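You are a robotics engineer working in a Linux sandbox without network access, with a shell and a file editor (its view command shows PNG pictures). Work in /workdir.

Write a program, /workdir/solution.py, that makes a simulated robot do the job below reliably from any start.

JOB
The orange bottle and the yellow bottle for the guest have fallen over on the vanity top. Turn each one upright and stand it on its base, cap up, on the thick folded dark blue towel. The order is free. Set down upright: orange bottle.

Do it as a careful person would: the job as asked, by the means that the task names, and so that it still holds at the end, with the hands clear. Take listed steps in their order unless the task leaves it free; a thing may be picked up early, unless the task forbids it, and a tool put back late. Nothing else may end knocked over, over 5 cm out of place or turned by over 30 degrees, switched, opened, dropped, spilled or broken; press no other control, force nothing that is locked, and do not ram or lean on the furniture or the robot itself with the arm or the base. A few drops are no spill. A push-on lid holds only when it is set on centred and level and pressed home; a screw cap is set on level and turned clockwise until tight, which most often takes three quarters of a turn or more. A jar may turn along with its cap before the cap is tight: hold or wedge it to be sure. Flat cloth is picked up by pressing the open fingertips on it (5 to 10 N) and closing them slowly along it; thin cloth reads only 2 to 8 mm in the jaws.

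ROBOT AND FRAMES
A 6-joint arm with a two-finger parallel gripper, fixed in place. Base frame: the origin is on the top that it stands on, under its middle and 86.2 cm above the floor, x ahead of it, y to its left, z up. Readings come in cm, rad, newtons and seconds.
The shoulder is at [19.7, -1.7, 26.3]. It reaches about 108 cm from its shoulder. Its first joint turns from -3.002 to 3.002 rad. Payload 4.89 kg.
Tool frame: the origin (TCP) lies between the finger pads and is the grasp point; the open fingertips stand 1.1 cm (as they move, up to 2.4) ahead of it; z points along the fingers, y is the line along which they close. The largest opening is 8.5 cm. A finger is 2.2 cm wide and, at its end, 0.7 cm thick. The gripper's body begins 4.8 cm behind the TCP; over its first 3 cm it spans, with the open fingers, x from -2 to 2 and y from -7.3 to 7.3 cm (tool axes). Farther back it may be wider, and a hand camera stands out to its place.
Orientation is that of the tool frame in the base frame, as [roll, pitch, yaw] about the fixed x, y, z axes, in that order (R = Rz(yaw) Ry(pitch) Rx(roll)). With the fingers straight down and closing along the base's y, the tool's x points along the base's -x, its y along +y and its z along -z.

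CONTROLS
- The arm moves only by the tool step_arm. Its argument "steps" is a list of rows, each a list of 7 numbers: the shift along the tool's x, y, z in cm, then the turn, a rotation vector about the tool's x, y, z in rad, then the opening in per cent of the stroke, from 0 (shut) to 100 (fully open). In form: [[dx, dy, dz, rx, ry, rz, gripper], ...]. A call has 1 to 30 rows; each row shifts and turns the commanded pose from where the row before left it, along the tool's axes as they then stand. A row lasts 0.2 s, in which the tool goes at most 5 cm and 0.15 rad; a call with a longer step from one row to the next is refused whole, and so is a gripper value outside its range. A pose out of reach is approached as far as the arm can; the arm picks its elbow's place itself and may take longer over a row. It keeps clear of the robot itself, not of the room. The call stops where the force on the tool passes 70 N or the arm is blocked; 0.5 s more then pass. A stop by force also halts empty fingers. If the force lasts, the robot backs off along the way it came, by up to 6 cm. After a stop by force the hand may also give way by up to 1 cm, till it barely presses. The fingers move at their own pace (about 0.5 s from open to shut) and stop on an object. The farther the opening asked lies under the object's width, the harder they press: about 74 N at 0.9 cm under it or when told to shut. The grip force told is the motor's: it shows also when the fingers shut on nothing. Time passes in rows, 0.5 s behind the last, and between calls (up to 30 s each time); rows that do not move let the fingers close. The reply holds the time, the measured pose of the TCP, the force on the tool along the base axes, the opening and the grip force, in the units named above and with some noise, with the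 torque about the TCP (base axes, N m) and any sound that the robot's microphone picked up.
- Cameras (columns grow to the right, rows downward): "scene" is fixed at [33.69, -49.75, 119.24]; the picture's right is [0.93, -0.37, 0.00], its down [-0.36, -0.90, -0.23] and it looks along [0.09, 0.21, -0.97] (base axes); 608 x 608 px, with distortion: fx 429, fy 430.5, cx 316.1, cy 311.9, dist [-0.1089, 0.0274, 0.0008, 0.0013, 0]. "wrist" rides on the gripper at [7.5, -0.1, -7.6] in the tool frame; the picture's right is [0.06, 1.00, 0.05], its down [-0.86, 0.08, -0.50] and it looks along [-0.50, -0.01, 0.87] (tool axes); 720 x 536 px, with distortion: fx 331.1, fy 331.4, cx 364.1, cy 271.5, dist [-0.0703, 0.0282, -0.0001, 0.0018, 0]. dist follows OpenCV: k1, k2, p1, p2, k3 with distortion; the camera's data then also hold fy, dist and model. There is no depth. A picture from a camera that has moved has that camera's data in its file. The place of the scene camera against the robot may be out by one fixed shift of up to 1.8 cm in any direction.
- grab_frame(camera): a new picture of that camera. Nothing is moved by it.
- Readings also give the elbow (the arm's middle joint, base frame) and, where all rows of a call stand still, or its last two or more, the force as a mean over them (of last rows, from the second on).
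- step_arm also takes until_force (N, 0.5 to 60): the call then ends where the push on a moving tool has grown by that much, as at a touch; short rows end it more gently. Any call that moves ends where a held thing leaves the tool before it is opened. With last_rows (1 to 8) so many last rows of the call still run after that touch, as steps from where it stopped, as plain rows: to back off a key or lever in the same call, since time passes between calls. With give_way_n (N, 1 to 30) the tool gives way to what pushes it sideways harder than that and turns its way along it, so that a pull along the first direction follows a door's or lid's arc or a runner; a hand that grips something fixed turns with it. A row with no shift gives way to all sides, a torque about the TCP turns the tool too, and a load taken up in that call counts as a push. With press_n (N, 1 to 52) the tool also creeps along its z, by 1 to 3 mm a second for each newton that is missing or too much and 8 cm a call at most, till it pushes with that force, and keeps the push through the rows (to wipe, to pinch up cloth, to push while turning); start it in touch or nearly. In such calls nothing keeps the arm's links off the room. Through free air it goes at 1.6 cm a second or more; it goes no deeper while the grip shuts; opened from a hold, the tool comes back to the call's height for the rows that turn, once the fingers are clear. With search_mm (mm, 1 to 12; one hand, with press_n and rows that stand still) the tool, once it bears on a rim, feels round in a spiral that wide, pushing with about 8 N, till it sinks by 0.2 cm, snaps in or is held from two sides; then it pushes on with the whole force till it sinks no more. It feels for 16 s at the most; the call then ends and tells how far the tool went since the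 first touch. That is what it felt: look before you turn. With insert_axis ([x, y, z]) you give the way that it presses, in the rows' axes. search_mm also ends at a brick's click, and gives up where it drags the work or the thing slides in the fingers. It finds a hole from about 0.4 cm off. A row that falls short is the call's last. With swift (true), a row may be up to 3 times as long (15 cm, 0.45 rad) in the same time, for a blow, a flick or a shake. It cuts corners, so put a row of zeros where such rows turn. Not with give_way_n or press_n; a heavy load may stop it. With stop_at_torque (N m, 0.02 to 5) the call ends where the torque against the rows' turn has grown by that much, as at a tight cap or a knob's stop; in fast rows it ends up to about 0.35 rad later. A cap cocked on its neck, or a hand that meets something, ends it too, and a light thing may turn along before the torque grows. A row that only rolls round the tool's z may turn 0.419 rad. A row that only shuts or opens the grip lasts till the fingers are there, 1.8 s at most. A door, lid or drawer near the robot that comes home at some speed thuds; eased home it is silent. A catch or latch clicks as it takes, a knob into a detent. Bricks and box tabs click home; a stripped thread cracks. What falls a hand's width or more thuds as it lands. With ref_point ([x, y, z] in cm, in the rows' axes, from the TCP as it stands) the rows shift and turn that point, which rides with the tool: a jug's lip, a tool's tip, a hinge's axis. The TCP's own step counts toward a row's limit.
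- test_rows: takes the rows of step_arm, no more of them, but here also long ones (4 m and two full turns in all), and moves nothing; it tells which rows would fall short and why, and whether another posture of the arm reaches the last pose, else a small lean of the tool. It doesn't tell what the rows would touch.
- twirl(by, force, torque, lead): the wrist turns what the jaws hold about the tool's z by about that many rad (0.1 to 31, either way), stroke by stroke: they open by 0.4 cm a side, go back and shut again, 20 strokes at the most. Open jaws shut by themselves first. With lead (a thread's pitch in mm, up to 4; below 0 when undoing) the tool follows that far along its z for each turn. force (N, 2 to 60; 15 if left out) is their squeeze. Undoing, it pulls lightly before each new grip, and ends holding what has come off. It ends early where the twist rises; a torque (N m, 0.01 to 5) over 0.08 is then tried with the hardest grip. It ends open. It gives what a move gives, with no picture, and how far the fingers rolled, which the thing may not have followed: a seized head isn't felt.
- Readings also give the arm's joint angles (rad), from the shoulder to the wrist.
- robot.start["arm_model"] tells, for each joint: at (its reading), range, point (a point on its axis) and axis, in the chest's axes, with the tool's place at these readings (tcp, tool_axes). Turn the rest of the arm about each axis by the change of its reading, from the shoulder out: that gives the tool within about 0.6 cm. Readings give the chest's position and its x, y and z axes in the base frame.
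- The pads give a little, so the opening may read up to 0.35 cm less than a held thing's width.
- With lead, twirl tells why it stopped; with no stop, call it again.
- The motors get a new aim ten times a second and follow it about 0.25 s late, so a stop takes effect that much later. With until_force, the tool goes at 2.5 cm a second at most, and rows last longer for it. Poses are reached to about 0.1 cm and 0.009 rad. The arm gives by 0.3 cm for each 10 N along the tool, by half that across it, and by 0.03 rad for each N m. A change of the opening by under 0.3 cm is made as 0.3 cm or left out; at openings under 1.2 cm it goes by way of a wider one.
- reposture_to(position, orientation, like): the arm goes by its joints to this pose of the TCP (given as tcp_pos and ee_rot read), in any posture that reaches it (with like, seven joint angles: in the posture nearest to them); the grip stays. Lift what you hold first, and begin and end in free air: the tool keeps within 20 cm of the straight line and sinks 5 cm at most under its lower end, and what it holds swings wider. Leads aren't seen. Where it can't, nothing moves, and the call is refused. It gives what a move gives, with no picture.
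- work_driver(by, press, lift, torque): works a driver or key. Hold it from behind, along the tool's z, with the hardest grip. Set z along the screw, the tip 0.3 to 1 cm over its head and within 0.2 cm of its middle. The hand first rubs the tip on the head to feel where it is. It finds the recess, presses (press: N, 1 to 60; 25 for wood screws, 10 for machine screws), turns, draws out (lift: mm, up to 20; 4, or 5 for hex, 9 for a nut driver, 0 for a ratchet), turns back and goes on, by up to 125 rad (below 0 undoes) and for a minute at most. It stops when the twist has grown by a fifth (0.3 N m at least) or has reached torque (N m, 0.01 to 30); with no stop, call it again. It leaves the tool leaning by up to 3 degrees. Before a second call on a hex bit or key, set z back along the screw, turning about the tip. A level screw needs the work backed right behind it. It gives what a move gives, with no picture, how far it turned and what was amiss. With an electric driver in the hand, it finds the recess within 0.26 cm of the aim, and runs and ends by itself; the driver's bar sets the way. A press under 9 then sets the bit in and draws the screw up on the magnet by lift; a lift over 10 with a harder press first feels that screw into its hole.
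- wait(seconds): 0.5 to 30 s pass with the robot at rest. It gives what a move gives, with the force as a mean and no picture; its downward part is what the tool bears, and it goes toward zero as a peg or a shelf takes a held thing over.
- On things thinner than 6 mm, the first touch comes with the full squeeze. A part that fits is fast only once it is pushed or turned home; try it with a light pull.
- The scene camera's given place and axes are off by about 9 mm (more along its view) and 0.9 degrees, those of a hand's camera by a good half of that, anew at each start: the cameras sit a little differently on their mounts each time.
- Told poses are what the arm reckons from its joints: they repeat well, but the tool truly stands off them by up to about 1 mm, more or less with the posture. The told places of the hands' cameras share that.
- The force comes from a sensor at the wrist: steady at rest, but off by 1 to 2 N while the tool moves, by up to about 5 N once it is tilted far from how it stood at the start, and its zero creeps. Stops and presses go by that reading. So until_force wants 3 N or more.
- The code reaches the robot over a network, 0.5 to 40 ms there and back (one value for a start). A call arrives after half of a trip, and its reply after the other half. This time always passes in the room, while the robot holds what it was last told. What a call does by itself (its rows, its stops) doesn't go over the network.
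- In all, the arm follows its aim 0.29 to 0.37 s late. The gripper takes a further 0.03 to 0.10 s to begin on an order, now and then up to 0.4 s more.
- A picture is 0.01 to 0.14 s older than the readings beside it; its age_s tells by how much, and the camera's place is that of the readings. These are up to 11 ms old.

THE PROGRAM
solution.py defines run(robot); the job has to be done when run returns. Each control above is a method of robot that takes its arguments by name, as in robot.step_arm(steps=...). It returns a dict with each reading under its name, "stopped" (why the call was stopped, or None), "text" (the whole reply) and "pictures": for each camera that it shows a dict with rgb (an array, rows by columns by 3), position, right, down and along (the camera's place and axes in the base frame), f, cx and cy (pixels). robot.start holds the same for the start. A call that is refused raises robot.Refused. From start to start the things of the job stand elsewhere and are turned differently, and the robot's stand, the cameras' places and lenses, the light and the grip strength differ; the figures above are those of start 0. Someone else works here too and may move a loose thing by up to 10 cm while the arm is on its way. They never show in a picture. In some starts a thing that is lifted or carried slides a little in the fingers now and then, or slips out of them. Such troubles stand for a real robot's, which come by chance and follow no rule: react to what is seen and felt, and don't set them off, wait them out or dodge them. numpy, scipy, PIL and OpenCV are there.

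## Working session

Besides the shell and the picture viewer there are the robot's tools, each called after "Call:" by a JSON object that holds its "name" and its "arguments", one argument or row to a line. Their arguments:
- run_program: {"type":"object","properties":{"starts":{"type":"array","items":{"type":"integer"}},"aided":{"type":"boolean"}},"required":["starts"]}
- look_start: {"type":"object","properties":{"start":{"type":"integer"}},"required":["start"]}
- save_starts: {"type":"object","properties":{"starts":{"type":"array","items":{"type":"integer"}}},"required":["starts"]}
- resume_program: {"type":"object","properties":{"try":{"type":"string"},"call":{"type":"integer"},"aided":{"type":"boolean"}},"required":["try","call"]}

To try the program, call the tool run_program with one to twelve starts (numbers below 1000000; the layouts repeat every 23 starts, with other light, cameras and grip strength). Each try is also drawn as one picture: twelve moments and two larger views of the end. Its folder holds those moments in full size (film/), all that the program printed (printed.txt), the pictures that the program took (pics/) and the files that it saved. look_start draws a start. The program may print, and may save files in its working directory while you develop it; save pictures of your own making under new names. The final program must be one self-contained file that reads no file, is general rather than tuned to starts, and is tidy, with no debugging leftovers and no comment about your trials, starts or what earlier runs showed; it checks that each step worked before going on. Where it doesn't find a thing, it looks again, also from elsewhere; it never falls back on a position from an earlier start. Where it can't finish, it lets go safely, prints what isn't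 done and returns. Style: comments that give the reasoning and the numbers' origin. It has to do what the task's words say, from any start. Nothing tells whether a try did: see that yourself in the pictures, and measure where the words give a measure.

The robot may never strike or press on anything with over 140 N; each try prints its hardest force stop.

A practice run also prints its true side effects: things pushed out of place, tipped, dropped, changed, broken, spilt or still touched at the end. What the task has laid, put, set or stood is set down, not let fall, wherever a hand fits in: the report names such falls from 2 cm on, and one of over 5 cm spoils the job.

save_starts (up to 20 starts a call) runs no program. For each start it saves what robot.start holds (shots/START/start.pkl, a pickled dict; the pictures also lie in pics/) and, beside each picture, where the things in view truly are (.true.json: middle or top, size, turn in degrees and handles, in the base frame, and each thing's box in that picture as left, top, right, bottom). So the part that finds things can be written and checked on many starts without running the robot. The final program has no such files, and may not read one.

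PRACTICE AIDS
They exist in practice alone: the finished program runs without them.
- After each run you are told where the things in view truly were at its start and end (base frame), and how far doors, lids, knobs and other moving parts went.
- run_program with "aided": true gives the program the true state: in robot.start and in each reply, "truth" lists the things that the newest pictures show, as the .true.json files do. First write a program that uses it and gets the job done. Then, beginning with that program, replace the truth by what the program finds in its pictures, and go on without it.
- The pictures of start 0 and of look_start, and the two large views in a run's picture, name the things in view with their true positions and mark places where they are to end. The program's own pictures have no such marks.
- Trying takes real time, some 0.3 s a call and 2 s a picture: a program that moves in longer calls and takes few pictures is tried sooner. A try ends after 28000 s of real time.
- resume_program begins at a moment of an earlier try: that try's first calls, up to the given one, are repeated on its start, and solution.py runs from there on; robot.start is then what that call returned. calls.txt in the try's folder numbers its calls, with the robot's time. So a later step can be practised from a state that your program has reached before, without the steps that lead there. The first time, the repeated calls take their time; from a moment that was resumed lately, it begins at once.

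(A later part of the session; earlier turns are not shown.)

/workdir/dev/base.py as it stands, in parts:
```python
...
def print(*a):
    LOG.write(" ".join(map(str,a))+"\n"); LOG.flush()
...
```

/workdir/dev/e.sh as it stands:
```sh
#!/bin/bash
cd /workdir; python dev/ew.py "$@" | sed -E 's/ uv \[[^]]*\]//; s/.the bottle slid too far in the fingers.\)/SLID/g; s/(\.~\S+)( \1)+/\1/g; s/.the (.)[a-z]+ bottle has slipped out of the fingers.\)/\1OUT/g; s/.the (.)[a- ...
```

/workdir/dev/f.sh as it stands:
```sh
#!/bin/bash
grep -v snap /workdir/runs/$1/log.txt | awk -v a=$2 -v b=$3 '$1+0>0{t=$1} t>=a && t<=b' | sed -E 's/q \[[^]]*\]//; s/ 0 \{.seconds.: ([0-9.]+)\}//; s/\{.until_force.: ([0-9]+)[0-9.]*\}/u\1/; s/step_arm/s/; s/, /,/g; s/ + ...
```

Call:
{"name": "run_program", "arguments": {
  "starts": [2300,3017,3018,3019,3020,3021,3022,3023,3024,3025,3026,3027]
}}

```text
start 2300: the program ran to its end; ended at 404 s after 232 calls; force stops 0; side effects: none; picture: runs/057_start2300/film.png
truly, at the start (base frame, cm): shower gel bottle middle [57.6, -10.2, 3.3], turned 97.0 degrees; folded hand towel middle [81.9, 4.5, 2.5]; junior shampoo bottle middle [17.6, -21.0, 2.1], turned -18.0 degrees; scrubbing brush middle [35.9, -13.0, 4.3], turned 91.0 degrees; box of gauze pads middle [36.4, 8.7, 5.4], turned 86.0 degrees; shower gel bottle flip lid middle [67.2, -9.5, 3.3], turned to -0.0 degrees (shut 0.0, open 150.0)
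truly, at the end (base frame, cm): shower gel bottle middle [79.5, 1.8, 12.1], turned 48.0 degrees; folded hand towel middle [81.9, 4.6, 2.1]; junior shampoo bottle middle [83.3, 6.7, 12.9], turned -44.0 degrees; junior shampoo bottle flip lid middle [81.9, 6.8, 23.5], turned to -0.0 degrees (shut 0.0, open 150.0); shower gel bottle flip lid middle [79.6, 2.2, 21.8], turned to -0.0 degrees (shut 0.0, open 150.0)
truly, parts that move: shower gel bottle flip lid turns from 0 (shut) to 150 (open) degrees: -0 at the start, -0 to -0 on the way, -0 at the end; left mirror door turns from 0 (shut) to 105 (open) degrees: 0 at the start, 0 to 0 on the way, 0 at the end; junior shampoo bottle flip lid turns from 0 (shut) to 150 (open) degrees: 0 at the start, 0 to 0 on the way, -0 at the end; hair dryer switch slides from 0 (shut) to 19 (open) mm: 0.3 at the start, 0.3 to 0.3 on the way, 0.3 at the end

start 3017: the program ran to its end; ended at 1087 s after 620 calls; force stops 0; side effects: none; picture: runs/057_start3017/film.png
truly, at the start (base frame, cm): shower gel bottle middle [55.5, 9.2, 1.5], turned 88.0 degrees; folded hand towel middle [36.5, -0.8, 2.0]; junior shampoo bottle middle [87.2, 26.9, 16.0], turned -179.0 degrees; soap pump middle [77.5, -0.9, 17.0], slid to -0.0 (shut 0.0, open 1.2); lid middle [76.5, 17.1, 13.4], turned -136.0 degrees; soap dispenser middle [76.8, -1.9, 7.1], turned -36.0 degrees; shower gel bottle flip lid middle [47.2, 9.5, 1.5], turned to 0.0 degrees (shut 0.0, open 150.0); scrubbing brush middle [67.9, 16.5, 3.7], turned -87.0 degrees; hair spray can middle [76.5, 17.1, 7.0], turned -136.0 degrees; junior shampoo bottle flip lid middle [87.2, 27.0, 25.1], turned to -0.0 degrees (shut 0.0, open 150.0); toilet roll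 middle [57.6, 31.3, 4.3], turned 1.0 degrees
truly, at the end (base frame, cm): shower gel bottle middle [38.0, 0.7, 10.1], turned -133.0 degrees; folded hand towel middle [36.5, -0.9, 1.7]; junior shampoo bottle middle [33.9, -3.9, 11.1], turned 135.0 degrees; junior shampoo bottle flip lid middle [33.6, -4.3, 20.2], turned to -0.0 degrees (shut 0.0, open 150.0); shower gel bottle flip lid middle [37.6, 0.7, 18.4], turned to -0.0 degrees (shut 0.0, open 150.0)
truly, parts that move: soap pump slides from 0 (shut) to 12 (open) mm: -0 at the start, -0 to -0 on the way, -0 at the end; shower gel bottle flip lid turns from 0 (shut) to 150 (open) degrees: 0 at the start, 0 to 149.9 on the way, -0 at the end; junior shampoo bottle flip lid turns from 0 (shut) to 150 (open) degrees: -0 at the start, -0 to -0 on the way, -0 at the end; right mirror door turns from 0 (shut) to 105 (open) degrees: 0 at the start, 0 to 0 on the way, 0 at the end; hair dryer switch slides from 0 (shut) to 17 (open) mm: -0 at the start, -0 to -0 on the way, -0 at the end; top left vanity drawer slides from 0 (shut) to 587 (open) mm: 0 at the start, 0 to 0 on the way, 0 at the end; second left vanity drawer slides from 0 (shut) to 587 (open) mm: 0 at the start, 0 to 0 on the way, 0 at the end; toothbrush button slides from 0 (shut) to 1 (open) mm: -0 at the start, -0 to -0 on the way, -0 at the end

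start 3018: the program ran to its end; ended at 658 s after 343 calls; force stops 0; side effects: none; picture: runs/057_start3018/film.png
truly, at the start (base frame, cm): shower gel bottle middle [54.0, 16.0, 2.6], turned 96.0 degrees; folded hand towel middle [37.0, 4.3, 1.8]; junior shampoo bottle middle [88.8, 31.7, 16.1], turned -175.0 degrees
truly, at the end (base frame, cm): shower gel bottle middle [38.3, 3.1, 10.4], turned -51.0 degrees; folded hand towel middle [37.0, 4.3, 1.5]; junior shampoo bottle middle [35.2, 7.4, 11.2], turned 40.0 degrees; junior shampoo bottle flip lid middle [35.2, 7.6, 20.8], turned to -0.0 degrees (shut 0.0, open 150.0); shower gel bottle flip lid middle [37.8, 3.3, 19.0], turned to -0.0 degrees (shut 0.0, open 150.0); measuring jug middle [11.5, 27.6, 6.3], turned 17.0 degrees; face cloth middle [35.1, 34.3, -0.2], its own corners [[46.8, 48.8, 0.7], [21.4, 46.7, -0.1], [23.2, 20.2, -0.2], [49.5, 23.0, -0.1]], 100% lying open; spray bottle trigger middle [4.8, 45.1, 20.6], turned to -0.0 degrees (shut 0.0, open 20.0); left mirror door middle [21.6, 49.4, 60.3], turned to 0.0 degrees (shut 0.0, open 105.0)
truly, parts that move: junior shampoo bottle flip lid turns from 0 (shut) to 150 (open) degrees: -0 at the start, -0 to -0 on the way, -0 at the end; cream cleanser flip lid turns from 0 (shut) to 150 (open) degrees: -0 at the start, -0 to -0 on the way, -0 at the end; right mirror door turns from 0 (shut) to 105 (open) degrees: 0 at the start, 0 to 0 on the way, 0 at the end; hair dryer switch slides from 0 (shut) to 17 (open) mm: -0 at the start, -0 to -0 on the way, -0 at the end; shower gel bottle flip lid turns from 0 (shut) to 150 (open) degrees: 0 at the start, 0 to 150 on the way, -0 at the end; left mirror door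 turns from 0 (shut) to 105 (open) degrees: 0 at the start, 0 to 0 on the way, 0 at the end; toothbrush button slides from 0 (shut) to 1 (open) mm: -0 at the start, -0 to -0 on the way, -0 at the end; top left vanity drawer slides from 0 (shut) to 576 (open) mm: 0 at the start, 0 to 0 on the way, 0 at the end

start 3019: the program ran to its end; ended at 343 s after 189 calls; force stops 0; side effects: none; picture: runs/057_start3019/film.png
truly, at the start (base frame, cm): shower gel bottle middle [67.4, 8.6, 2.8], turned 86.0 degrees; folded hand towel middle [41.7, 2.7, 1.9]; junior shampoo bottle middle [107.8, 19.6, 17.7], turned 176.0 degrees; shower gel bottle flip lid middle [57.8, 8.9, 2.7], turned to 0.0 degrees (shut 0.0, open 150.0)
truly, at the end (base frame, cm): shower gel bottle middle [44.6, 4.6, 11.2], turned 30.0 degrees; folded hand towel middle [41.7, 2.7, 1.5]; junior shampoo bottle middle [39.4, 1.6, 12.3], turned -60.0 degrees; junior shampoo bottle flip lid middle [40.0, 1.9, 22.9], turned to -0.0 degrees (shut 0.0, open 150.0); shower gel bottle flip lid middle [44.1, 4.3, 20.8], turned to -0.0 degrees (shut 0.0, open 150.0)
truly, parts that move: shower gel bottle flip lid turns from 0 (shut) to 150 (open) degrees: 0 at the start, 0 to 0.1 on the way, -0 at the end; junior shampoo bottle flip lid turns from 0 (shut) to 150 (open) degrees: -0 at the start, -0 to -0 on the way, -0 at the end; right mirror door turns from 0 (shut) to 105 (open) degrees: 0 at the start, 0 to 0 on the way, 0 at the end; top left vanity drawer slides from 0 (shut) to 634 (open) mm: 0 at the start, 0 to 0 on the way, 0 at the end; top right vanity drawer slides from 0 (shut) to 634 (open) mm: 0 at the start, 0 to 0 on the way, 0 at the end; toothbrush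 button slides from 0 (shut) to 2 (open) mm: -0 at the start, -0 to -0 on the way, -0 at the end; left mirror door turns from 0 (shut) to 105 (open) degrees: 0 at the start, 0 to 0 on the way, 0 at the end

start 3020: the program ran to its end; ended at 294 s after 170 calls; force stops 0; side effects: none; picture: runs/057_start3020/film.png
truly, at the start (base frame, cm): shower gel bottle middle [47.7, -38.6, 3.1], turned 40.0 degrees; folded hand towel middle [14.6, -23.1, 2.4]; junior shampoo bottle middle [78.2, -54.6, 17.0], turned 131.0 degrees; lid middle [41.3, -54.5, 13.9], turned -123.0 degrees
truly, at the end (base frame, cm): shower gel bottle middle [15.4, -31.5, 10.9], turned 83.0 degrees; folded hand towel middle [14.6, -23.1, 2.0]; junior shampoo bottle middle [16.3, -25.3, 11.9], turned -9.0 degrees; junior shampoo bottle flip lid middle [16.3, -25.5, 21.6], turned to -0.0 degrees (shut 0.0, open 150.0); shower gel bottle flip lid middle [15.5, -31.5, 19.7], turned to -0.0 degrees (shut 0.0, open 150.0); measuring jug middle [27.5, 5.2, 7.0], turned -60.0 degrees; face cloth middle [47.8, -8.1, 0.3], its own corners [[66.9, -9.6, 1.3], [49.7, 11.0, 0.4], [28.7, -6.9, 0.2], [47.1, -27.1, 0.4]], 100% lying open; lid middle [41.3, -54.5, 13.9], turned -123.0 degrees
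truly, parts that move: junior shampoo bottle flip lid turns from 0 (shut) to 150 (open) degrees: -0 at the start, -0 to -0 on the way, -0 at the end; right mirror door turns from 0 (shut) to 105 (open) degrees: 0 at the start, 0 to 0 on the way, 0 at the end; hair dryer switch slides from 0 (shut) to 17 (open) mm: -0 at the start, -0 to -0 on the way, -0 at the end; shower gel bottle flip lid turns from 0 (shut) to 150 (open) degrees: 0 at the start, 0 to 0 on the way, -0 at the end; toothbrush button slides from 0 (shut) to 1 (open) mm: -0 at the start, -0 to -0 on the way, -0 at the end; spray bottle trigger turns from 0 (shut) to 20 (open) degrees: -0 at the start, -0 to -0 on the way, -0 at the end

start 3021: the program ran to its end; ended at 434 s after 234 calls; force stops 0; side effects: none; picture: runs/057_start3021/film.png
truly, at the start (base frame, cm): shower gel bottle middle [65.5, 30.6, 1.9], turned -111.0 degrees; folded hand towel middle [55.2, 10.7, 2.0]; junior shampoo bottle middle [102.2, 37.8, 18.9], turned -175.0 degrees; cream cleanser flip lid middle [96.8, 17.3, 21.9], turned to -0.0 degrees (shut 0.0, open 150.0)
truly, at the end (base frame, cm): shower gel bottle middle [58.9, 9.1, 12.2], turned 165.0 degrees; folded hand towel middle [55.1, 10.7, 1.5]; junior shampoo bottle middle [52.4, 10.1, 13.1], turned 76.0 degrees; junior shampoo bottle flip lid middle [53.0, 9.1, 24.5], turned to -0.0 degrees (shut 0.0, open 150.0); shower gel bottle flip lid middle [58.3, 9.0, 22.6], turned to -0.0 degrees (shut 0.0, open 150.0); face cloth middle [40.7, 40.5, -0.3], its own corners [[54.3, 57.5, -0.1], [24.3, 54.3, -0.2], [27.6, 23.9, -0.4], [57.6, 28.1, -0.2]], 100% lying open; box of gauze pads middle [65.4, 48.5, 5.0], turned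 -116.0 degrees
truly, parts that move: cream cleanser flip lid turns from 0 (shut) to 150 (open) degrees: -0 at the start, -0 to -0 on the way, -0 at the end; junior shampoo bottle flip lid turns from 0 (shut) to 150 (open) degrees: -0 at the start, -0 to -0 on the way, -0 at the end; right mirror door turns from 0 (shut) to 105 (open) degrees: 0 at the start, 0 to 0 on the way, 0 at the end; shower gel bottle flip lid turns from 0 (shut) to 150 (open) degrees: 0 at the start, 0 to 0.1 on the way, -0 at the end; hair dryer switch slides from 0 (shut) to 19 (open) mm: -0 at the start, -0 to -0 on the way, -0 at the end; toothbrush button slides from 0 (shut) to 2 (open) mm: -0 at the start, -0 to -0 on the way, -0 at the end; top left vanity drawer slides from 0 (shut) to 660 (open) mm: 0 at the start, 0 to 0 on the way, 0 at the end

start 3022: the program ran to its end; ended at 314 s after 169 calls; force stops 0; side effects: none; picture: runs/057_start3022/film.png
truly, at the start (base frame, cm): shower gel bottle middle [65.0, 10.0, 2.7], turned 88.0 degrees; folded hand towel middle [39.7, -1.8, 1.7]; junior shampoo bottle middle [102.9, 21.3, 17.9], turned 177.0 degrees; face cloth middle [44.0, 32.5, -0.5], its own corners [[59.3, 46.4, -0.7], [30.5, 48.2, -0.4], [28.9, 18.6, -0.6], [58.3, 17.7, -0.4]], 100% lying open; bath salts lid middle [43.8, 54.8, 7.5], turned 176.0 degrees; shower gel bottle flip lid middle [55.1, 9.9, 2.7], turned to 0.0 degrees (shut 0.0, open 150.0); bath salts jar middle [43.8, 54.8, 3.6], turned 176.0 degrees; measuring jug middle [18.6, 29.4, 6.7], turned 60.0 degrees; teaspoon middle [55.3, 55.1, -0.1], turned -123.0 degrees; wide-tooth comb middle [65.4, 46.3, -0.3], turned 179.0 degrees; lid middle [27.2, 55.4, 4.1],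 turned 23.0 degrees; toilet roll middle [78.7, 28.9, 4.2], turned -63.0 degrees; body butter jar middle [27.2, 55.4, 1.7], turned 23.0 degrees; left mirror door middle [31.7, 51.2, 66.7], turned to 0.0 degrees (shut 0.0, open 105.0)
truly, at the end (base frame, cm): shower gel bottle middle [42.7, 0.0, 11.7], turned -157.0 degrees; folded hand towel middle [39.7, -1.8, 1.4]; junior shampoo bottle middle [37.1, -2.3, 12.7], turned -70.0 degrees; junior shampoo bottle flip lid middle [37.5, -2.4, 23.6], turned to -0.0 degrees (shut 0.0, open 150.0); shower gel bottle flip lid middle [42.4, -0.2, 21.6], turned to -0.0 degrees (shut 0.0, open 150.0)
truly, parts that move: shower gel bottle flip lid turns from 0 (shut) to 150 (open) degrees: 0 at the start, 0 to 0 on the way, -0 at the end; left mirror door turns from 0 (shut) to 105 (open) degrees: 0 at the start, 0 to 0 on the way, 0 at the end; junior shampoo bottle flip lid turns from 0 (shut) to 150 (open) degrees: -0 at the start, -0 to -0 on the way, -0 at the end; cream cleanser flip lid turns from 0 (shut) to 150 (open) degrees: -0 at the start, -0 to -0 on the way, -0 at the end; right mirror door turns from 0 (shut) to 105 (open) degrees: 0 at the start, 0 to 0 on the way, 0 at the end; hair dryer switch slides from 0 (shut) to 19 (open) mm: -0 at the start, -0 to -0 on the way, -0 at the end; toothbrush button slides from 0 (shut) to 2 (open) mm: -0 at the start, -0 to -0 on the way, -0 at the end

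start 3023: the program ran to its end; ended at 320 s after 172 calls; force stops 0; side effects: none; picture: runs/057_start3023/film.png
truly, at the start (base frame, cm): shower gel bottle middle [55.5, 2.5, 1.8], turned 66.0 degrees; folded hand towel middle [36.3, -4.6, 2.1]; junior shampoo bottle middle [98.9, 15.5, 18.9], turned 175.0 degrees; bath salts lid middle [66.5, 23.1, 7.8], turned -96.0 degrees; bath salts jar middle [66.5, 23.1, 3.9], turned -96.0 degrees; face cloth middle [40.0, 28.6, -0.2], its own corners [[55.6, 42.3, -0.4], [26.8, 44.9, -0.1], [24.3, 15.1, -0.2], [53.9, 13.4, -0.1]], 100% lying open; wide-tooth comb middle [61.7, 41.5, 0.0], turned 175.0 degrees; shower gel bottle flip lid middle [46.0, 6.8, 1.8], turned to 0.0 degrees (shut 0.0, open 150.0); right mirror door middle [67.7, 44.4, 67.5], turned to 0.0 degrees (shut 0.0, open 105.0); teaspoon middle [54.3, 50.9, 0.2], turned -159.0 degrees; scrubbing brush middle [76.4, 6.5, 3.8], turned -93.0 degrees
truly, at the end (base frame, cm): shower gel bottle middle [40.2, -3.0, 12.4], turned 15.0 degrees; folded hand towel middle [36.3, -4.6, 1.6]; junior shampoo bottle middle [33.8, -4.9, 13.4], turned -75.0 degrees; junior shampoo bottle flip lid middle [34.4, -4.8, 25.0], turned to -0.0 degrees (shut 0.0, open 150.0); shower gel bottle flip lid middle [39.7, -3.0, 22.8], turned to -0.0 degrees (shut 0.0, open 150.0)
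truly, parts that move: shower gel bottle flip lid turns from 0 (shut) to 150 (open) degrees: 0 at the start, 0 to 0 on the way, -0 at the end; right mirror door turns from 0 (shut) to 105 (open) degrees: 0 at the start, 0 to 0 on the way, 0 at the end; junior shampoo bottle flip lid turns from 0 (shut) to 150 (open) degrees: -0 at the start, -0 to -0 on the way, -0 at the end; hair dryer switch slides from 0 (shut) to 19 (open) mm: -0 at the start, -0 to -0 on the way, -0 at the end; toothbrush button slides from 0 (shut) to 2 (open) mm: -0 at the start, -0 to -0 on the way, -0 at the end

start 3024: the program ran to its end; ended at 305 s after 173 calls; force stops 0; side effects: none; picture: runs/057_start3024/film.png
truly, at the start (base frame, cm): shower gel bottle middle [60.2, 6.0, 2.9], turned 87.0 degrees; folded hand towel middle [35.6, 0.5, 1.7]; junior shampoo bottle middle [95.4, 18.0, 18.6], turned 178.0 degrees; shower gel bottle flip lid middle [49.8, 6.1, 2.9], turned to 0.0 degrees (shut 0.0, open 150.0); right mirror door middle [62.9, 45.6, 67.6], turned to 0.0 degrees (shut 0.0, open 105.0); toilet roll middle [71.7, 25.3, 4.4], turned 68.0 degrees; face cloth middle [35.7, 28.6, -0.6], its own corners [[50.8, 43.0, -0.7], [21.7, 44.3, -0.4], [20.6, 14.3, -0.6], [50.4, 14.0, -0.4]], 100% lying open
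truly, at the end (base frame, cm): shower gel bottle middle [38.0, -1.3, 11.9], turned 133.0 degrees; folded hand towel middle [35.5, 0.6, 1.3]; junior shampoo bottle middle [33.8, 3.7, 12.7], turned 43.0 degrees; junior shampoo bottle flip lid middle [34.6, 3.4, 24.3], turned to -0.0 degrees (shut 0.0, open 150.0); shower gel bottle flip lid middle [37.9, -0.8, 22.3], turned to -0.0 degrees (shut 0.0, open 150.0); face cloth middle [35.7, 28.6, -0.6], its own corners [[50.8, 43.0, -0.7], [21.7, 44.3, -0.4], [20.6, 14.3, -0.6], [50.4, 14.0, -0.4]], 100% lying open
truly, parts that move: shower gel bottle flip lid turns from 0 (shut) to 150 (open) degrees: 0 at the start, 0 to 0 on the way, -0 at the end; right mirror door turns from 0 (shut) to 105 (open) degrees: 0 at the start, 0 to 0 on the way, 0 at the end; junior shampoo bottle flip lid turns from 0 (shut) to 150 (open) degrees: -0 at the start, -0 to -0 on the way, -0 at the end; hair dryer switch slides from 0 (shut) to 19 (open) mm: -0 at the start, -0 to -0 on the way, -0 at the end; toothbrush button slides from 0 (shut) to 2 (open) mm: -0 at the start, -0 to -0 on the way, -0 at the end

start 3025: the program ran to its end; ended at 304 s after 168 calls; force stops 0; side effects: none; picture: runs/057_start3025/film.png
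truly, at the start (base frame, cm): shower gel bottle middle [48.2, -42.4, 2.5], turned 38.0 degrees; folded hand towel middle [23.8, -24.9, 1.7]; junior shampoo bottle middle [84.6, -66.1, 17.5], turned 129.0 degrees; spray bottle trigger middle [45.0, 19.6, 22.5], turned to -0.0 degrees (shut 0.0, open 20.0); measuring jug middle [29.1, 5.1, 6.6], turned -64.0 degrees; spray bottle middle [48.6, 20.9, 13.1], turned 19.0 degrees; bath salts lid middle [72.0, -1.4, 7.4], turned 139.0 degrees; face cloth middle [53.7, -14.8, -0.6], its own corners [[74.0, -17.5, 0.0], [56.3, 5.8, -0.5], [33.3, -12.9, -0.6], [52.4, -35.2, -0.4]], 100% lying open; left mirror door middle [59.4, 6.8, 66.6], turned to 0.0 degrees (shut 0.0, open 105.0); lid middle [61.5, 18.1, 4.1], turned -56.0 degrees; bath salts jar middle [72.0, -1.4, 3.5], turned 139.0 degrees; body butter jar middle [61.5, 18.1, 1.7], turned -56.0 degrees; rubber duck middle [31.4, 19.1, 3.0], turned -91.0 degrees; shower gel bottle flip lid middle [42.1, -35.1, 2.5], turned to 0.0 degrees (shut 0.0, open 150.0)
truly, at the end (base frame, cm): shower gel bottle middle [27.2, -25.7, 11.2], turned 155.0 degrees; folded hand towel middle [23.8, -24.9, 1.3]; junior shampoo bottle middle [21.8, -23.2, 12.1], turned -120.0 degrees; junior shampoo bottle flip lid middle [22.1, -24.0, 22.6], turned to -0.0 degrees (shut 0.0, open 150.0); shower gel bottle flip lid middle [27.1, -25.3, 20.6], turned to -0.0 degrees (shut 0.0, open 150.0)
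truly, parts that move: spray bottle trigger turns from 0 (shut) to 20 (open) degrees: -0 at the start, -0 to -0 on the way, -0 at the end; left mirror door turns from 0 (shut) to 105 (open) degrees: 0 at the start, 0 to 0 on the way, 0 at the end; shower gel bottle flip lid turns from 0 (shut) to 150 (open) degrees: 0 at the start, 0 to 0 on the way, -0 at the end; junior shampoo bottle flip lid turns from 0 (shut) to 150 (open) degrees: -0 at the start, -0 to -0 on the way, -0 at the end; right mirror door turns from 0 (shut) to 105 (open) degrees: 0 at the start, 0 to 0 on the way, 0 at the end; hair dryer switch slides from 0 (shut) to 19 (open) mm: -0 at the start, -0 to -0 on the way, -0 at the end; toothbrush button slides from 0 (shut) to 2 (open) mm: -0 at the start, -0 to -0 on the way, -0 at the end; top left vanity drawer slides from 0 (shut) to 639 (open) mm: 0 at the start, 0 to 0 on the way, 0 at the end

start 3026: the program ran to its end; ended at 648 s after 349 calls; force stops 0; side effects: none; picture: runs/057_start3026/film.png
truly, at the start (base frame, cm): shower gel bottle middle [58.6, 8.2, 1.2], turned 79.0 degrees; folded hand towel middle [47.8, -4.6, 1.7]; junior shampoo bottle middle [98.3, 25.2, 17.8], turned -178.0 degrees; bath salts lid middle [33.3, 54.0, 7.5], turned 130.0 degrees; face cloth middle [37.8, 31.5, -0.7], its own corners [[52.3, 47.5, -0.6], [22.6, 46.3, -0.5], [23.7, 16.2, -0.7], [53.5, 17.8, -0.5]], 100% lying open; lid middle [17.8, 52.4, 4.1], turned 10.0 degrees; bath salts jar middle [33.3, 54.0, 3.5], turned 130.0 degrees; measuring jug middle [10.5, 24.1, 6.7], turned 51.0 degrees; spray bottle middle [5.6, 49.2, 13.3], turned 72.0 degrees; body butter jar middle [17.8, 52.4, 1.6], turned 10.0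 degrees; left mirror door middle [23.7, 49.4, 67.7], turned to 0.0 degrees (shut 0.0, open 105.0); wide-tooth comb middle [58.2, 47.3, -0.5], turned -178.0 degrees; shower gel bottle flip lid middle [49.0, 10.1, 1.2], turned to 0.0 degrees (shut 0.0, open 150.0)
truly, at the end (base frame, cm): shower gel bottle middle [50.4, -2.1, 11.5], turned 37.0 degrees; folded hand towel middle [47.8, -4.5, 1.3]; junior shampoo bottle middle [45.6, -5.9, 12.5], turned 126.0 degrees; junior shampoo bottle flip lid middle [46.0, -5.4, 23.3], turned to -0.0 degrees (shut 0.0, open 150.0); shower gel bottle flip lid middle [50.1, -2.4, 21.3], turned to -0.0 degrees (shut 0.0, open 150.0)
truly, parts that move: left mirror door turns from 0 (shut) to 105 (open) degrees: 0 at the start, 0 to 0 on the way, 0 at the end; shower gel bottle flip lid turns from 0 (shut) to 150 (open) degrees: 0 at the start, 0 to 96.5 on the way, -0 at the end; junior shampoo bottle flip lid turns from 0 (shut) to 150 (open) degrees: -0 at the start, -0 to -0 on the way, -0 at the end; hair dryer switch slides from 0 (shut) to 19 (open) mm: -0 at the start, -0 to -0 on the way, -0 at the end; right mirror door turns from 0 (shut) to 105 (open) degrees: 0 at the start, 0 to 0 on the way, 0 at the end; toothbrush button slides from 0 (shut) to 2 (open) mm: -0 at the start, -0 to -0 on the way, -0 at the end; top left vanity drawer slides from 0 (shut) to 651 (open) mm: 0 at the start, 0 to 0 on the way, 0 at the end

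start 3027: the program ran to its end; ended at 303 s after 168 calls; force stops 0; side effects: none; picture: runs/057_start3027/film.png
truly, at the start (base frame, cm): shower gel bottle middle [65.6, 15.4, 1.2], turned 99.0 degrees; folded hand towel middle [40.2, 6.5, 1.6]; junior shampoo bottle middle [102.0, 37.9, 17.7], turned -175.0 degrees; face cloth middle [41.5, 40.2, -0.6], its own corners [[54.4, 56.5, -0.8], [25.5, 53.8, -0.5], [28.6, 24.0, -0.7], [58.0, 27.7, -0.5]], 100% lying open; bath salts lid middle [40.5, 64.1, 7.4], turned -148.0 degrees; left mirror door middle [26.3, 57.0, 67.3], turned to 0.0 degrees (shut 0.0, open 105.0); bath salts jar middle [40.5, 64.1, 3.5], turned -148.0 degrees; right mirror door middle [66.0, 60.8, 67.3], turned to 0.0 degrees (shut 0.0, open 105.0); wide-tooth comb middle [60.6, 56.8, -0.4], turned -174.0 degrees; measuring jug middle [12.9, 34.2, 6.7], turned 31.0 degrees; lid middle [19.9, 59.2, 4.1], turned 36.0 degrees
truly, at the end (base frame, cm): shower gel bottle middle [41.0, 4.1, 10.9], turned 127.0 degrees; folded hand towel middle [40.1, 6.5, 1.2]; junior shampoo bottle middle [37.6, 9.1, 11.9], turned 39.0 degrees; junior shampoo bottle flip lid middle [38.2, 8.8, 22.6], turned to -0.0 degrees (shut 0.0, open 150.0); shower gel bottle flip lid middle [40.6, 4.5, 20.5], turned to -0.0 degrees (shut 0.0, open 150.0); measuring jug middle [12.9, 34.2, 6.7], turned 31.0 degrees; face cloth middle [41.5, 40.2, -0.6], its own corners [[54.4, 56.5, -0.8], [25.5, 53.8, -0.5], [28.6, 24.0, -0.7], [58.0, 27.7, -0.5]], 100% lying open
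truly, parts that move: left mirror door turns from 0 (shut) to 105 (open) degrees: 0 at the start, 0 to 0 on the way, 0 at the end; right mirror door turns from 0 (shut) to 105 (open) degrees: 0 at the start, 0 to 0 on the way, 0 at the end; junior shampoo bottle flip lid turns from 0 (shut) to 150 (open) degrees: -0 at the start, -0 to -0 on the way, -0 at the end; shower gel bottle flip lid turns from 0 (shut) to 150 (open) degrees: 0 at the start, 0 to 0 on the way, -0 at the end; top left vanity drawer slides from 0 (shut) to 647 (open) mm: 0 at the start, 0 to 0 on the way, 0 at the end; top right vanity drawer slides from 0 (shut) to 647 (open) mm: 0 at the start, 0 to 0 on the way, 0 at the end; hair dryer switch slides from 0 (shut) to 19 (open) mm: -0 at the start, -0 to -0 on the way, -0 at the end; toothbrush button slides from 0 (shut) to 2 (open) mm: -0 at the start, -0 to -0 on the way, -0 at the end
```

```bash
cd /workdir && cp -r src tmp/src_057; dev/e.sh 057_start2300 057_start3017 057_start3018 057_start3021 057_start3026 | cut -c1-190
```

```text
== 057_start2300 
 35.8 3.39 t-10 h.22 s0.8 c+ w7.7 . . . on_top OK 
 112.3 1.69 t40 h.42 s0.8 c- w7.7 . . . on_top OK 
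 166.7 0.03 t10 h.42 s0.4 c+ w4.0 (-0.2,0.1,0.2) on_top OK 
 220.7 0.59 t30 h.67 s-0.4 c+ w4.4 . . . . LOOK first OK 
 309.9 0.24 t20 h.67 s-0.8 c+ w4.1 . . . . LOOK second OK
== 057_start3017 
 35.0 1.10 t40 h.42 s0.4 c+ w5.6 . LEFT !!85.9 oOUT R 
 107.9 0.61 t40 h.42 s0.4 c+ w5.7 . . . !!168.6 oGONE R 
 192.3 1.55 t40 h.67 s0.0 c- w3.8 . . . . LOOK first OK 
 294.6 0.37 t20 h.67 s-0.8 c+ w3.8 (0.2,0.3,-0.4) (0.5,0.7,-0.9) (1,1.4,-0.9) LOOK first OK 
 398.0 0.10 t10 h.67 s-0.8 c+ w3.5 . LEFT !!424.8 oOUT R LOOK 
 507.3 0.93 t-20 h.42 s0.8 c+ w5.7 . (-0.4,0.2,1.7) on_top OK LOOK 
 599.9 0.30 t30 h.42 s0.8 c+ w5.7 !!611.9 oGONE R LOOK 
 656.9 1.26 t40 h.42 s0.8 c- w5.7 !!670.6 "the hand ended 4.6 cm short of its goal (stopped in row 10: the fo R LOOK 
 708.0 0.54 t30 h.42 s0.8 c- w5.7 . LEFT (9.6,-0.2,-1.4,1.2) !!747.0 'as the bottle now sits in the fingers, the arm has no room to set LEFT put_down OK R LOOK LOOK shut_lid OK 
 881.8 0.72 t25 h.67 s-0.8 c+ w3.5 (4.4,-0.6,-0.1) !!904.1 SLID put_down OK R LOOK LOOK shut_lid OK 
 996.6 0.77 t25 h.67 s-0.8 c+ w3.5 . . . . LOOK second OK
== 057_start3018 
 37.0 0.19 t10 h.42 s0.4 c+ w3.5 . LEFT !!85.9 oOUT R 
 146.9 1.13 t10 h.42 s1.2 c+ w5.9 . LEFT (10.9,2.6,1.7) (10.8,4,1.3,1.1) !!226.1 oGONE R LOOK shut_lid OK 
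 354.6 1.05 t30 h.67 s-0.8 c- w4.0 . (0.7,0.6,-0.1,0.6) LOOK first OK 
 454.0 0.09 t10 h.67 s-0.8 c+ w4.0 (0.3,0.6,-2,0.8) LOOK first OK 
 564.7 0.10 t10 h.67 s-0.8 c+ w3.7 . (0,0.4,0.3) (0.3,0.8,0.1) LOOK second OK
== 057_start3021 
 37.0 0.82 t40 h.42 s0.8 c- w7.1 . (0.1,0,-0.3) on_top OK 
 122.4 1.37 t35 h.67 s0.0 c- w4.8 . (0.6,0.7,-0.8) LOOK first OK 
 227.6 0.14 t10 h.67 s0.0 c+ w4.8 . (0.3,0.4,-1.8) LOOK first OK 
 340.8 0.23 t15 h.67 s-0.8 c+ w4.4 . . . . LOOK second OK
== 057_start3026 
 37.9 2.46 t20 h.34 s1.2 c+ w6.6 (0,0,0,-5.8) LEFT !!82.3 oOUT R 
 103.4 3.10 t40 h.34 s1.6 c- w6.7 (0,0,0,-3.2) LEFT (9.6,0,-1.8,-2.6) (11.3,-0.3,-6.2) (11.3,-0.5,-7.3) on_top OK LOOK shut_lid OK 
 220.9 1.06 t25 h.72 s-0.8 c- w4.5 . . . . LOOK first OK 
 316.0 0.16 t10 h.67 s-0.8 c+ w4.2 . LEFT !!339.8 oOUT R LOOK None shut_lid OK 
 547.3 0.81 t15 h.72 s-0.8 c+ w4.2 . . . . LOOK second OK
```

```bash
cd /workdir && dev/f.sh 057_start3017 140 193 170 | grep -v "#\|test"; echo; dev/f.sh 057_start3017 424 708 170 | grep -v "#\|test\|^ y(\|look_round\|DONE"; grep snap runs/057_start3017/log.txt | awk '($1>165&&$1<169)||($1>610&&$1<613)||($1>657&&$1<671)'; echo; dev/f.sh 057_start3026 339 548 170 | grep -v "#\|test\|^ y("; grep snap runs/057_start3026/log.txt | awk '$1>380&&$1<500' | tr -s ' \n' ' '
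```

```text
 147.1 check_hold (2s) in_hand slip(0.0,0.0,0.0) tilt40.0 h0.421 s0.49 cam+1 o(52,15,16) lean 0.3 L 15.3
 152.2 check_hold in_hand slip(0.0,0.0,0.0) tilt40.0 h0.421 s0.49 cam+1 o(55,17,13) lean 0.2 L 15.3
 168.6 !! confirm Trouble('the orange bottle is not where it was')
 168.6 !! stand_on_top Trouble('the orange bottle is not where it was')
 192.3 look_round table -0.74 towel (36.8,-1.0,4.8)(20.5,15.5) None 
 y(87,27,16) lean 0.5 L 17.2 
 o(56,17,7) lean 0.0 L 15.4
 192.3 recover DONE
 192.3 choose (11s) cost 1.55 tilt40.0 h0.670 s0.00 cam-1 w 3.87 uv [-2.41 1.29] yaw -123.75

 424.8 !! stand_second Trouble('the orange bottle has slipped out of the fingers')
 o(63,21,2) lean 90.6 L 15.3
 o(63,21,2) lean 90.6 L 15.3
 507.3 survey (10s) table -0.67 towel (36.8,-1.0,4.8)(20.5,15.5) None 
 o(63,21,1) lean 92.6 L 15.3
 507.3 choose (15s) cost 0.93 tilt-20.0 h0.420 s0.80 cam+1 w 5.71 uv [20.45 3.67] yaw -171.00
 541.8 confirm o(63,21,1) lean 91.5 L 15.4
 548.7 close_on tilt-18.9 h0.417 s0.78 cam+1 o(63,21,1) lean 91.5 L 15.4
 552.0 check_hold (2s) in_hand slip(0.0,0.0,0.0) tilt-18.9 h0.417 s0.78 cam+1 o(63,21,5) lean 91.6 L 15.4
 560.3 check_hold (2s) in_hand slip(-0.4,0.2,1.7) tilt-20.6 h0.394 s0.58 cam+1 o(56,7,10) lean 91.7 L 15.4
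 565.8 check_hold (2s) in_hand slip(-0.4,0.2,1.7) tilt-20.6 h0.394 s0.58 cam+1 o(56,11,8) lean 90.0 L 15.4
 583.0 confirm o(56,11,1) lean 91.7 L 15.4
 o(56,11,1) lean 91.7 L 15.4
 599.9 choose cost 0.30 tilt30.0 h0.420 s0.80 cam+1 w 5.73 uv [ 9.9 15.25] yaw -61.00
 611.9 !! confirm Trouble('the orange bottle is not where it was')
 611.9 !! stand_on_top Trouble('the orange bottle is not where it was')
 o(56,17,2) lean 90.5 L 15.3
 o(56,17,2) lean 90.5 L 15.3
 656.9 choose cost 1.26 tilt40.0 h0.420 s0.80 cam-1 w 5.70 uv [13.88 15.25] yaw -61.00
 667.9 confirm o(56,17,1) lean 90.4 L 15.3
 670.6 !! stand_on_top Trouble("the hand ended 4.6 cm short of its goal (stopped in row 10: the force on the tool changed by as much as was asked; the commanded pose now 
 o(56,17,2) lean 90.6 L 15.3
 o(56,17,2) lean 90.6 L 15.3
 708.0 choose cost 0.54 tilt30.0 h0.420 s0.80 cam-1 w 5.70 uv [13.89 15.25] yaw -61.00
 168.6     snap 24 wrist
 611.9     snap 84 wrist
 667.9     snap 93 wrist

 339.8 !! stand_second Trouble('the orange bottle has slipped out of the fingers')
 361.7 look_round (2s) table -0.89 towel (47.9,-4.7,4.6)(23.5,17.0) None 
 o(63,19,8) lean 0.0 L 18.4
 361.7 recover (2s) DONE
 394.9 survey (8s) table -0.98 towel (47.9,-4.7,4.6)(23.5,17.0) None 
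 o(63,19,8) lean 0.2 L 18.4
 514.4 look_round table -0.98 towel (47.9,-4.7,4.6)(23.5,17.0) None 
 None 
 o(63,19,8) lean 0.2 L 18.4
 514.4 shut_lid DONE
 547.3 survey (10s) table -0.98 towel (47.9,-4.7,4.6)(23.5,17.0) None 
 o(63,19,8) lean 0.3 L 18.4
 547.3 choose (3s) cost 0.81 tilt15.0 h0.720 s-0.80 cam+1 w 4.23 uv [2.69 2.22] yaw -145.34
 382.2 snap 55 wrist 385.3 snap 56 wrist 388.6 snap 57 wrist 391.7 snap 58 wrist 394.9 snap 59 wrist 405.0 snap 60 wrist 
```

```bash
cd /workdir && awk 'length>120{print FILENAME":"FNR": "$0}' src/*.py; sed -n 45,200p src/a_geo.py; sed -n '/^def nearest_views/,$p' src/c_bottle.py; cat src/*.py > /tmp/all.py; python - <<'E'
import ast,re,collections
s=open('/tmp/all.py').read();t=ast.parse(s)
names=set()
for n in ast.walk(t):
    if isinstance(n,(ast.FunctionDef,ast.ClassDef)): names.add(n.name)
    elif isinstance(n,ast.Name) and isinstance(n.ctx,ast.Store): names.add(n.id)
    elif isinstance(n,ast.Attribute) and isinstance(n.ctx,ast.Store): names.add(n.attr)
    elif isinstance(n,ast.alias): names.add(n.asname or n.name)
    elif isinstance(n,ast.arg): names.add(n.arg)
used={n.id for n in ast.walk(t) if isinstance(n,ast.Name) and isinstance(n.ctx,ast.Load)}|{n.attr for n in ast.walk(t) if isinstance(n,ast.Attribute) and isinstance(n.ctx,ast.Load)}
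print('unused',names-used)
for f in ast.walk(t):
    if isinstance(f,ast.FunctionDef):
        st={n.id for n in ast.walk(f) if isinstance(n,ast.Name) and isinstance(n.ctx,ast.Store)}|{a.arg for a in f.args.args};ld={n.id for n in ast.walk(f) if isinstance(n,ast.Name) and isinstance(n.ctx,ast.Load)}
        if st-ld-{'_','self'}: print(f.name,st-ld-{'_','self'})
E
```

```text
src/b_view.py:110:             x, y, z = np.moveaxis((self.tool.inverse() @ self.pose).apply(self.local_rays(uv) * depth[..., None]), -1, 0)
src/c_bottle.py:329:         fits = [guess.at(Pose(guess.middle, guess.pose.R @ turn([flip, 0, 0]) @ turn(roll * UP)).backed(guess.length / 2))
src/d_room.py:186:         self.points = points[cKDTree(points).query_ball_point(points, 2.5, return_length=True) > 100]  # not stray matches
src/d_room.py:214:         bare &= (self.local(cells)[..., 1] > 2) & (self.thing_gaps(np.insert(cells, 3, 0, 2)[:, :, None] + [0, 0, 2, 0]) > 0.5)
src/e_plan.py:35:     """For alternatives that each pass through these stages (poses, opening, hold): their cost, infinite if out of reach."""
src/e_plan.py:52:         R = turn(turn_between(-UP, unit(target - place))) @ axes_from(-UP, turn(UP * (twist + more)) @ np.cross(UP, out))
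src/e_plan.py:139:     """Where the hand ends its way with a bottle that it is to set down at these tool poses: higher, and a little short."""
src/g_job.py:39:         # On its flat faces the jaws turn it square; on its edges they may leave some of the skew with which they met it.
src/g_job.py:79:         return np.where(met == Shape.WHITE_CAP, 1 - white, ((met == Shape.COLOUR) != coloured) * np.maximum(coloured, lit))
src/g_job.py:192:         """Find bottles and towel in this part of the top; a bottle that was there and is not found counts as missing."""
src/g_job.py:514:         """The move that the bottles call for as they were last seen, and the bottle to be moved; None if there is none."""
src/g_job.py:533:         sound = side @ first.axis > 2 * DEG and abs(np.cross(UP, side) @ first.axis) < (2.4 + 0.6 * len(room.dents)) * DEG


def turn(rotvec):
    return Rotation.from_rotvec(np.array(rotvec, float)).as_matrix()


def turn_vector(matrix):
    return Rotation.from_matrix(np.array(matrix)).as_rotvec()


def turn_between(a, b):
    """The smallest rotation vector that takes direction a to direction b."""
    axis = np.cross(a, b)
    return unit(axis) * np.arctan2(np.linalg.norm(axis), a @ b)


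def axes_from(z, x_hint):
    z = unit(z)
    x = unit(x_hint - z * (z @ x_hint))
    return np.column_stack([x, np.cross(z, x), z])


def grid_of(*ranges):
    return np.stack(np.meshgrid(*ranges, indexing="ij"), axis=-1).astype(float)


class Pose:
    """A place p and axes R (as columns), or an array of such."""

    def __init__(self, p, R):
        shape = np.broadcast_shapes(np.shape(p)[:-1], np.shape(R)[:-2])
        self.p = np.broadcast_to(np.asarray(p, float), shape + (3,))
        self.R = np.broadcast_to(np.asarray(R, float), shape + (3, 3))

    @staticmethod
    def join(poses):
        return Pose(np.concatenate([pose.p.reshape(-1, 3) for pose in poses]),
                    np.concatenate([pose.R.reshape(-1, 3, 3) for pose in poses]))

    def __len__(self):
        return len(self.p)

    def __getitem__(self, k):
        return Pose(self.p[k], self.R[k])

    def __matmul__(self, other):
        return Pose(self.p + (self.R @ other.p[..., None])[..., 0], self.R @ other.R)

    def inverse(self):
        back = np.swapaxes(self.R, -1, -2)
        return Pose(-(back @ self.p[..., None])[..., 0], back)

    def apply(self, points):
        return points @ np.swapaxes(self.R, -1, -2) + (self.p if self.p.ndim == 1 else self.p[:, None])

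    def shifted(self, by):
        return Pose(self.p + by, self.R)

    def backed(self, by):
        return self.shifted(-by * self.R[..., 2])

    def off(self, other):
        """Distance and angle to another pose."""
        return np.linalg.norm(other.p - self.p), np.linalg.norm(turn_vector(self.R.T @ other.R))


# -------------------------------------------------------------- kinematics

# Link sizes as robot.start["arm_model"] gives them.
HUB = np.array([6.0, 0.0, 26.3])  # where the first two joint axes cross
UPPER_ARM, FOREARM, WRIST_SIDE, WRIST_LINK, TOOL_LENGTH = 42.5, 39.2, 13.4, 10.0, 24.2
# The six moving joints' ranges from the same model, less a margin. The fifth
# is kept positive, so that the wrist never passes through its singular pose.
JOINT_LOW = np.array([-2.94, -1.63, 0.12, -1.12, 0.15, -3.03])
JOINT_HIGH = np.array([2.94, 1.93, 2.83, 4.73, 2.94, 3.03])


def joints_for(poses, spare=0.0):
    """Joint angles (elbow up) for each tool pose; NaN where a joint has not that much of its range to spare."""
    p, R = poses.p.reshape(-1, 3), poses.R.reshape(-1, 3, 3)
    x, y, z = R[:, :, 0], R[:, :, 1], R[:, :, 2]
    wrist = p - TOOL_LENGTH * z - HUB
    with np.errstate(invalid="ignore"):
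        q1 = np.arctan2(wrist[:, 1], wrist[:, 0]) - np.arcsin(WRIST_SIDE / np.hypot(wrist[:, 0], wrist[:, 1]))
        out = np.column_stack([np.cos(q1), np.sin(q1), 0 * q1])
        side = np.cross(UP, out)
        link = unit(np.cross(z, side))
        reach = ((wrist - WRIST_LINK * link) * out).sum(1)
        rise = wrist[:, 2] - WRIST_LINK * link[:, 2]
        bend = (reach ** 2 + rise ** 2 - UPPER_ARM ** 2 - FOREARM ** 2) / (2 * UPPER_ARM * FOREARM)
        q3 = np.arccos(np.minimum(bend, 1))
        q2 = np.arctan2(reach, rise) - np.arctan2(FOREARM * np.sin(q3), UPPER_ARM + FOREARM * np.cos(q3))
        q4 = q2 + q3 + np.arctan2(link[:, 2], (link * out).sum(1))
        q4 = (q4 + 1.33) % (2 * np.pi) - 1.33  # wrapped in the gap of that joint's range
        q5 = np.arccos((z * side).sum(1))
        q6 = np.arctan2((link * y).sum(1), -(link * x).sum(1))
        q = np.column_stack([q1, q2, q3, q4, q5, q6])
        q[~((q > JOINT_LOW + spare) & (q < JOINT_HIGH - spare)).all(1)] = np.nan
    return q


def skeleton(q):
    """For rows of joint angles: the arm's side axis, elbow, forearm end, wrist and tool axes."""
    q1, q2, q3, q4, q5, q6 = (q[:, k, None] for k in range(6))
    out = np.cos(q1) * [1, 0, 0] + np.sin(q1) * [0, 1, 0]
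    side = np.cross(UP, out)
    elbow = HUB + UPPER_ARM * (np.sin(q2) * out + np.cos(q2) * UP)
    cuff = elbow + FOREARM * (np.sin(q2 + q3) * out + np.cos(q2 + q3) * UP)
    link = np.cos(q4 - q2 - q3) * out + np.sin(q4 - q2 - q3) * UP
    wrist = cuff + WRIST_SIDE * side + WRIST_LINK * link
    z = np.sin(q5) * np.cross(side, link) + np.cos(q5) * side
    x = -np.cos(q6) * link - np.sin(q6) * np.cross(z, link)
    return side, elbow, cuff, wrist, np.stack([x, np.cross(z, x), z], axis=2)


def poses_at(q):
    _, _, _, wrist, R = skeleton(q)
    return Pose(wrist + TOOL_LENGTH * R[:, :, 2], R)

def nearest_views(views, place, count):
    seeing = [view for view in views if view.shows(*view.project(place[None]))[0]]
    return sorted(seeing, key=lambda view: np.linalg.norm(view.pose.p - place))[:count]


def guess_bottle(shape, clump, views, lean, sizes):
    """A rough guess at a bottle with about this lean: many random poses, the best of which are varied ever less."""
    random, count = np.random.default_rng(0), 3000 if lean else 1500
    angles = random.uniform(0, 2 * np.pi, (count, 3))
    angles[:, 1] = random.normal(lean, 0.25 if lean else 0.08, count)
    axes = Rotation.from_euler("ZYZ", angles).as_matrix()
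    lengths = random.uniform(*sizes, count)
    middles = random.choice(clump, count) + axes[:, :, 2] * (random.uniform(-0.4, 0.5, count) * lengths)[:, None]
    for spread in (1.2, 1.0, 0.8, 0.6, 0.4, 0.3):
        best = np.repeat(np.argsort(-overlaps(shape.colour, shape.coarse_skin, middles, axes, lengths, views))[:30], 20)
        noise = random.normal(0, spread, (len(best), 7)) * [0.7, 0.7, 1.2, *[0.12 if lean else 0.04] * 2, 0.4, 0.6]
        noise[::20] = 0
        middles, axes = middles[best] + noise[:, :3], axes[best] @ turn(noise[:, 3:6])
        lengths = np.clip(lengths[best] + noise[:, 6], *sizes)
    k = overlaps(shape.colour, shape.coarse_skin, middles, axes, lengths, views).argmax()
    return Bottle(shape, Pose(middles[k], axes[k]).backed(0.5 * lengths[k]), lengths[k])


def credible(bottle, views):
    """Whether a bottle could rest like this, and shows as much colour as a real one does from above (cm2)."""
    return bottle.lean < 110 * DEG and bottle.overlap(views) > (5 if bottle.lean < 20 * DEG else 20)


def find_bottle(shape, views, grid, length=None):
    """The bottle of this shape (and length, if that is known) that the views show among the grid's points, or None."""
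    sizes = np.multiply((0.97, 1.03), length) if length else np.multiply((0.83, 1.17), shape.usual_length)
    found = []
    for clump, lean in itertools.product(colour_clumps(shape.colour, views, grid), (0, np.pi / 2)):
        near = nearest_views(views, clump.mean(0), 4)
        guess = len(near) > 1 and guess_bottle(shape, clump, near, lean, sizes)
        if not guess or guess.overlap(near) < (12 if lean else 3):
            continue
        # A bottle looks much the same end for end or rolled over, so each of these is fitted too.
        fits = [guess.at(Pose(guess.middle, guess.pose.R @ turn([flip, 0, 0]) @ turn(roll * UP)).backed(guess.length / 2))
                for flip in {0, 2 * lean} for roll in np.arange(6) * np.pi / 3]
        for keep, reaches in ((3, (2.0, 1.5, 1.0, 0.7)), (1, (1.5, 1.0, 1.0) + FINE)):
            fits = [fit.fitted(near, LOOSE + [0.01 if length else 0.1], reaches) for fit in fits]
            fits = sorted(fits, key=lambda fit: -fit.overlap(near) * fit.match(near))[:keep]
        best, match = fits[0], fits[0].match(near)
        if 0.95 * sizes[0] < best.length < 1.05 * sizes[1] and match > GOOD_MATCH and credible(best, near):
            found.append((match * best.overlap(near), best))
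    return max(found, key=lambda entry: entry[0])[1] if found else None
unused {'__getitem__', '_', 'run', '__matmul__', '__len__', '__init__'}
```

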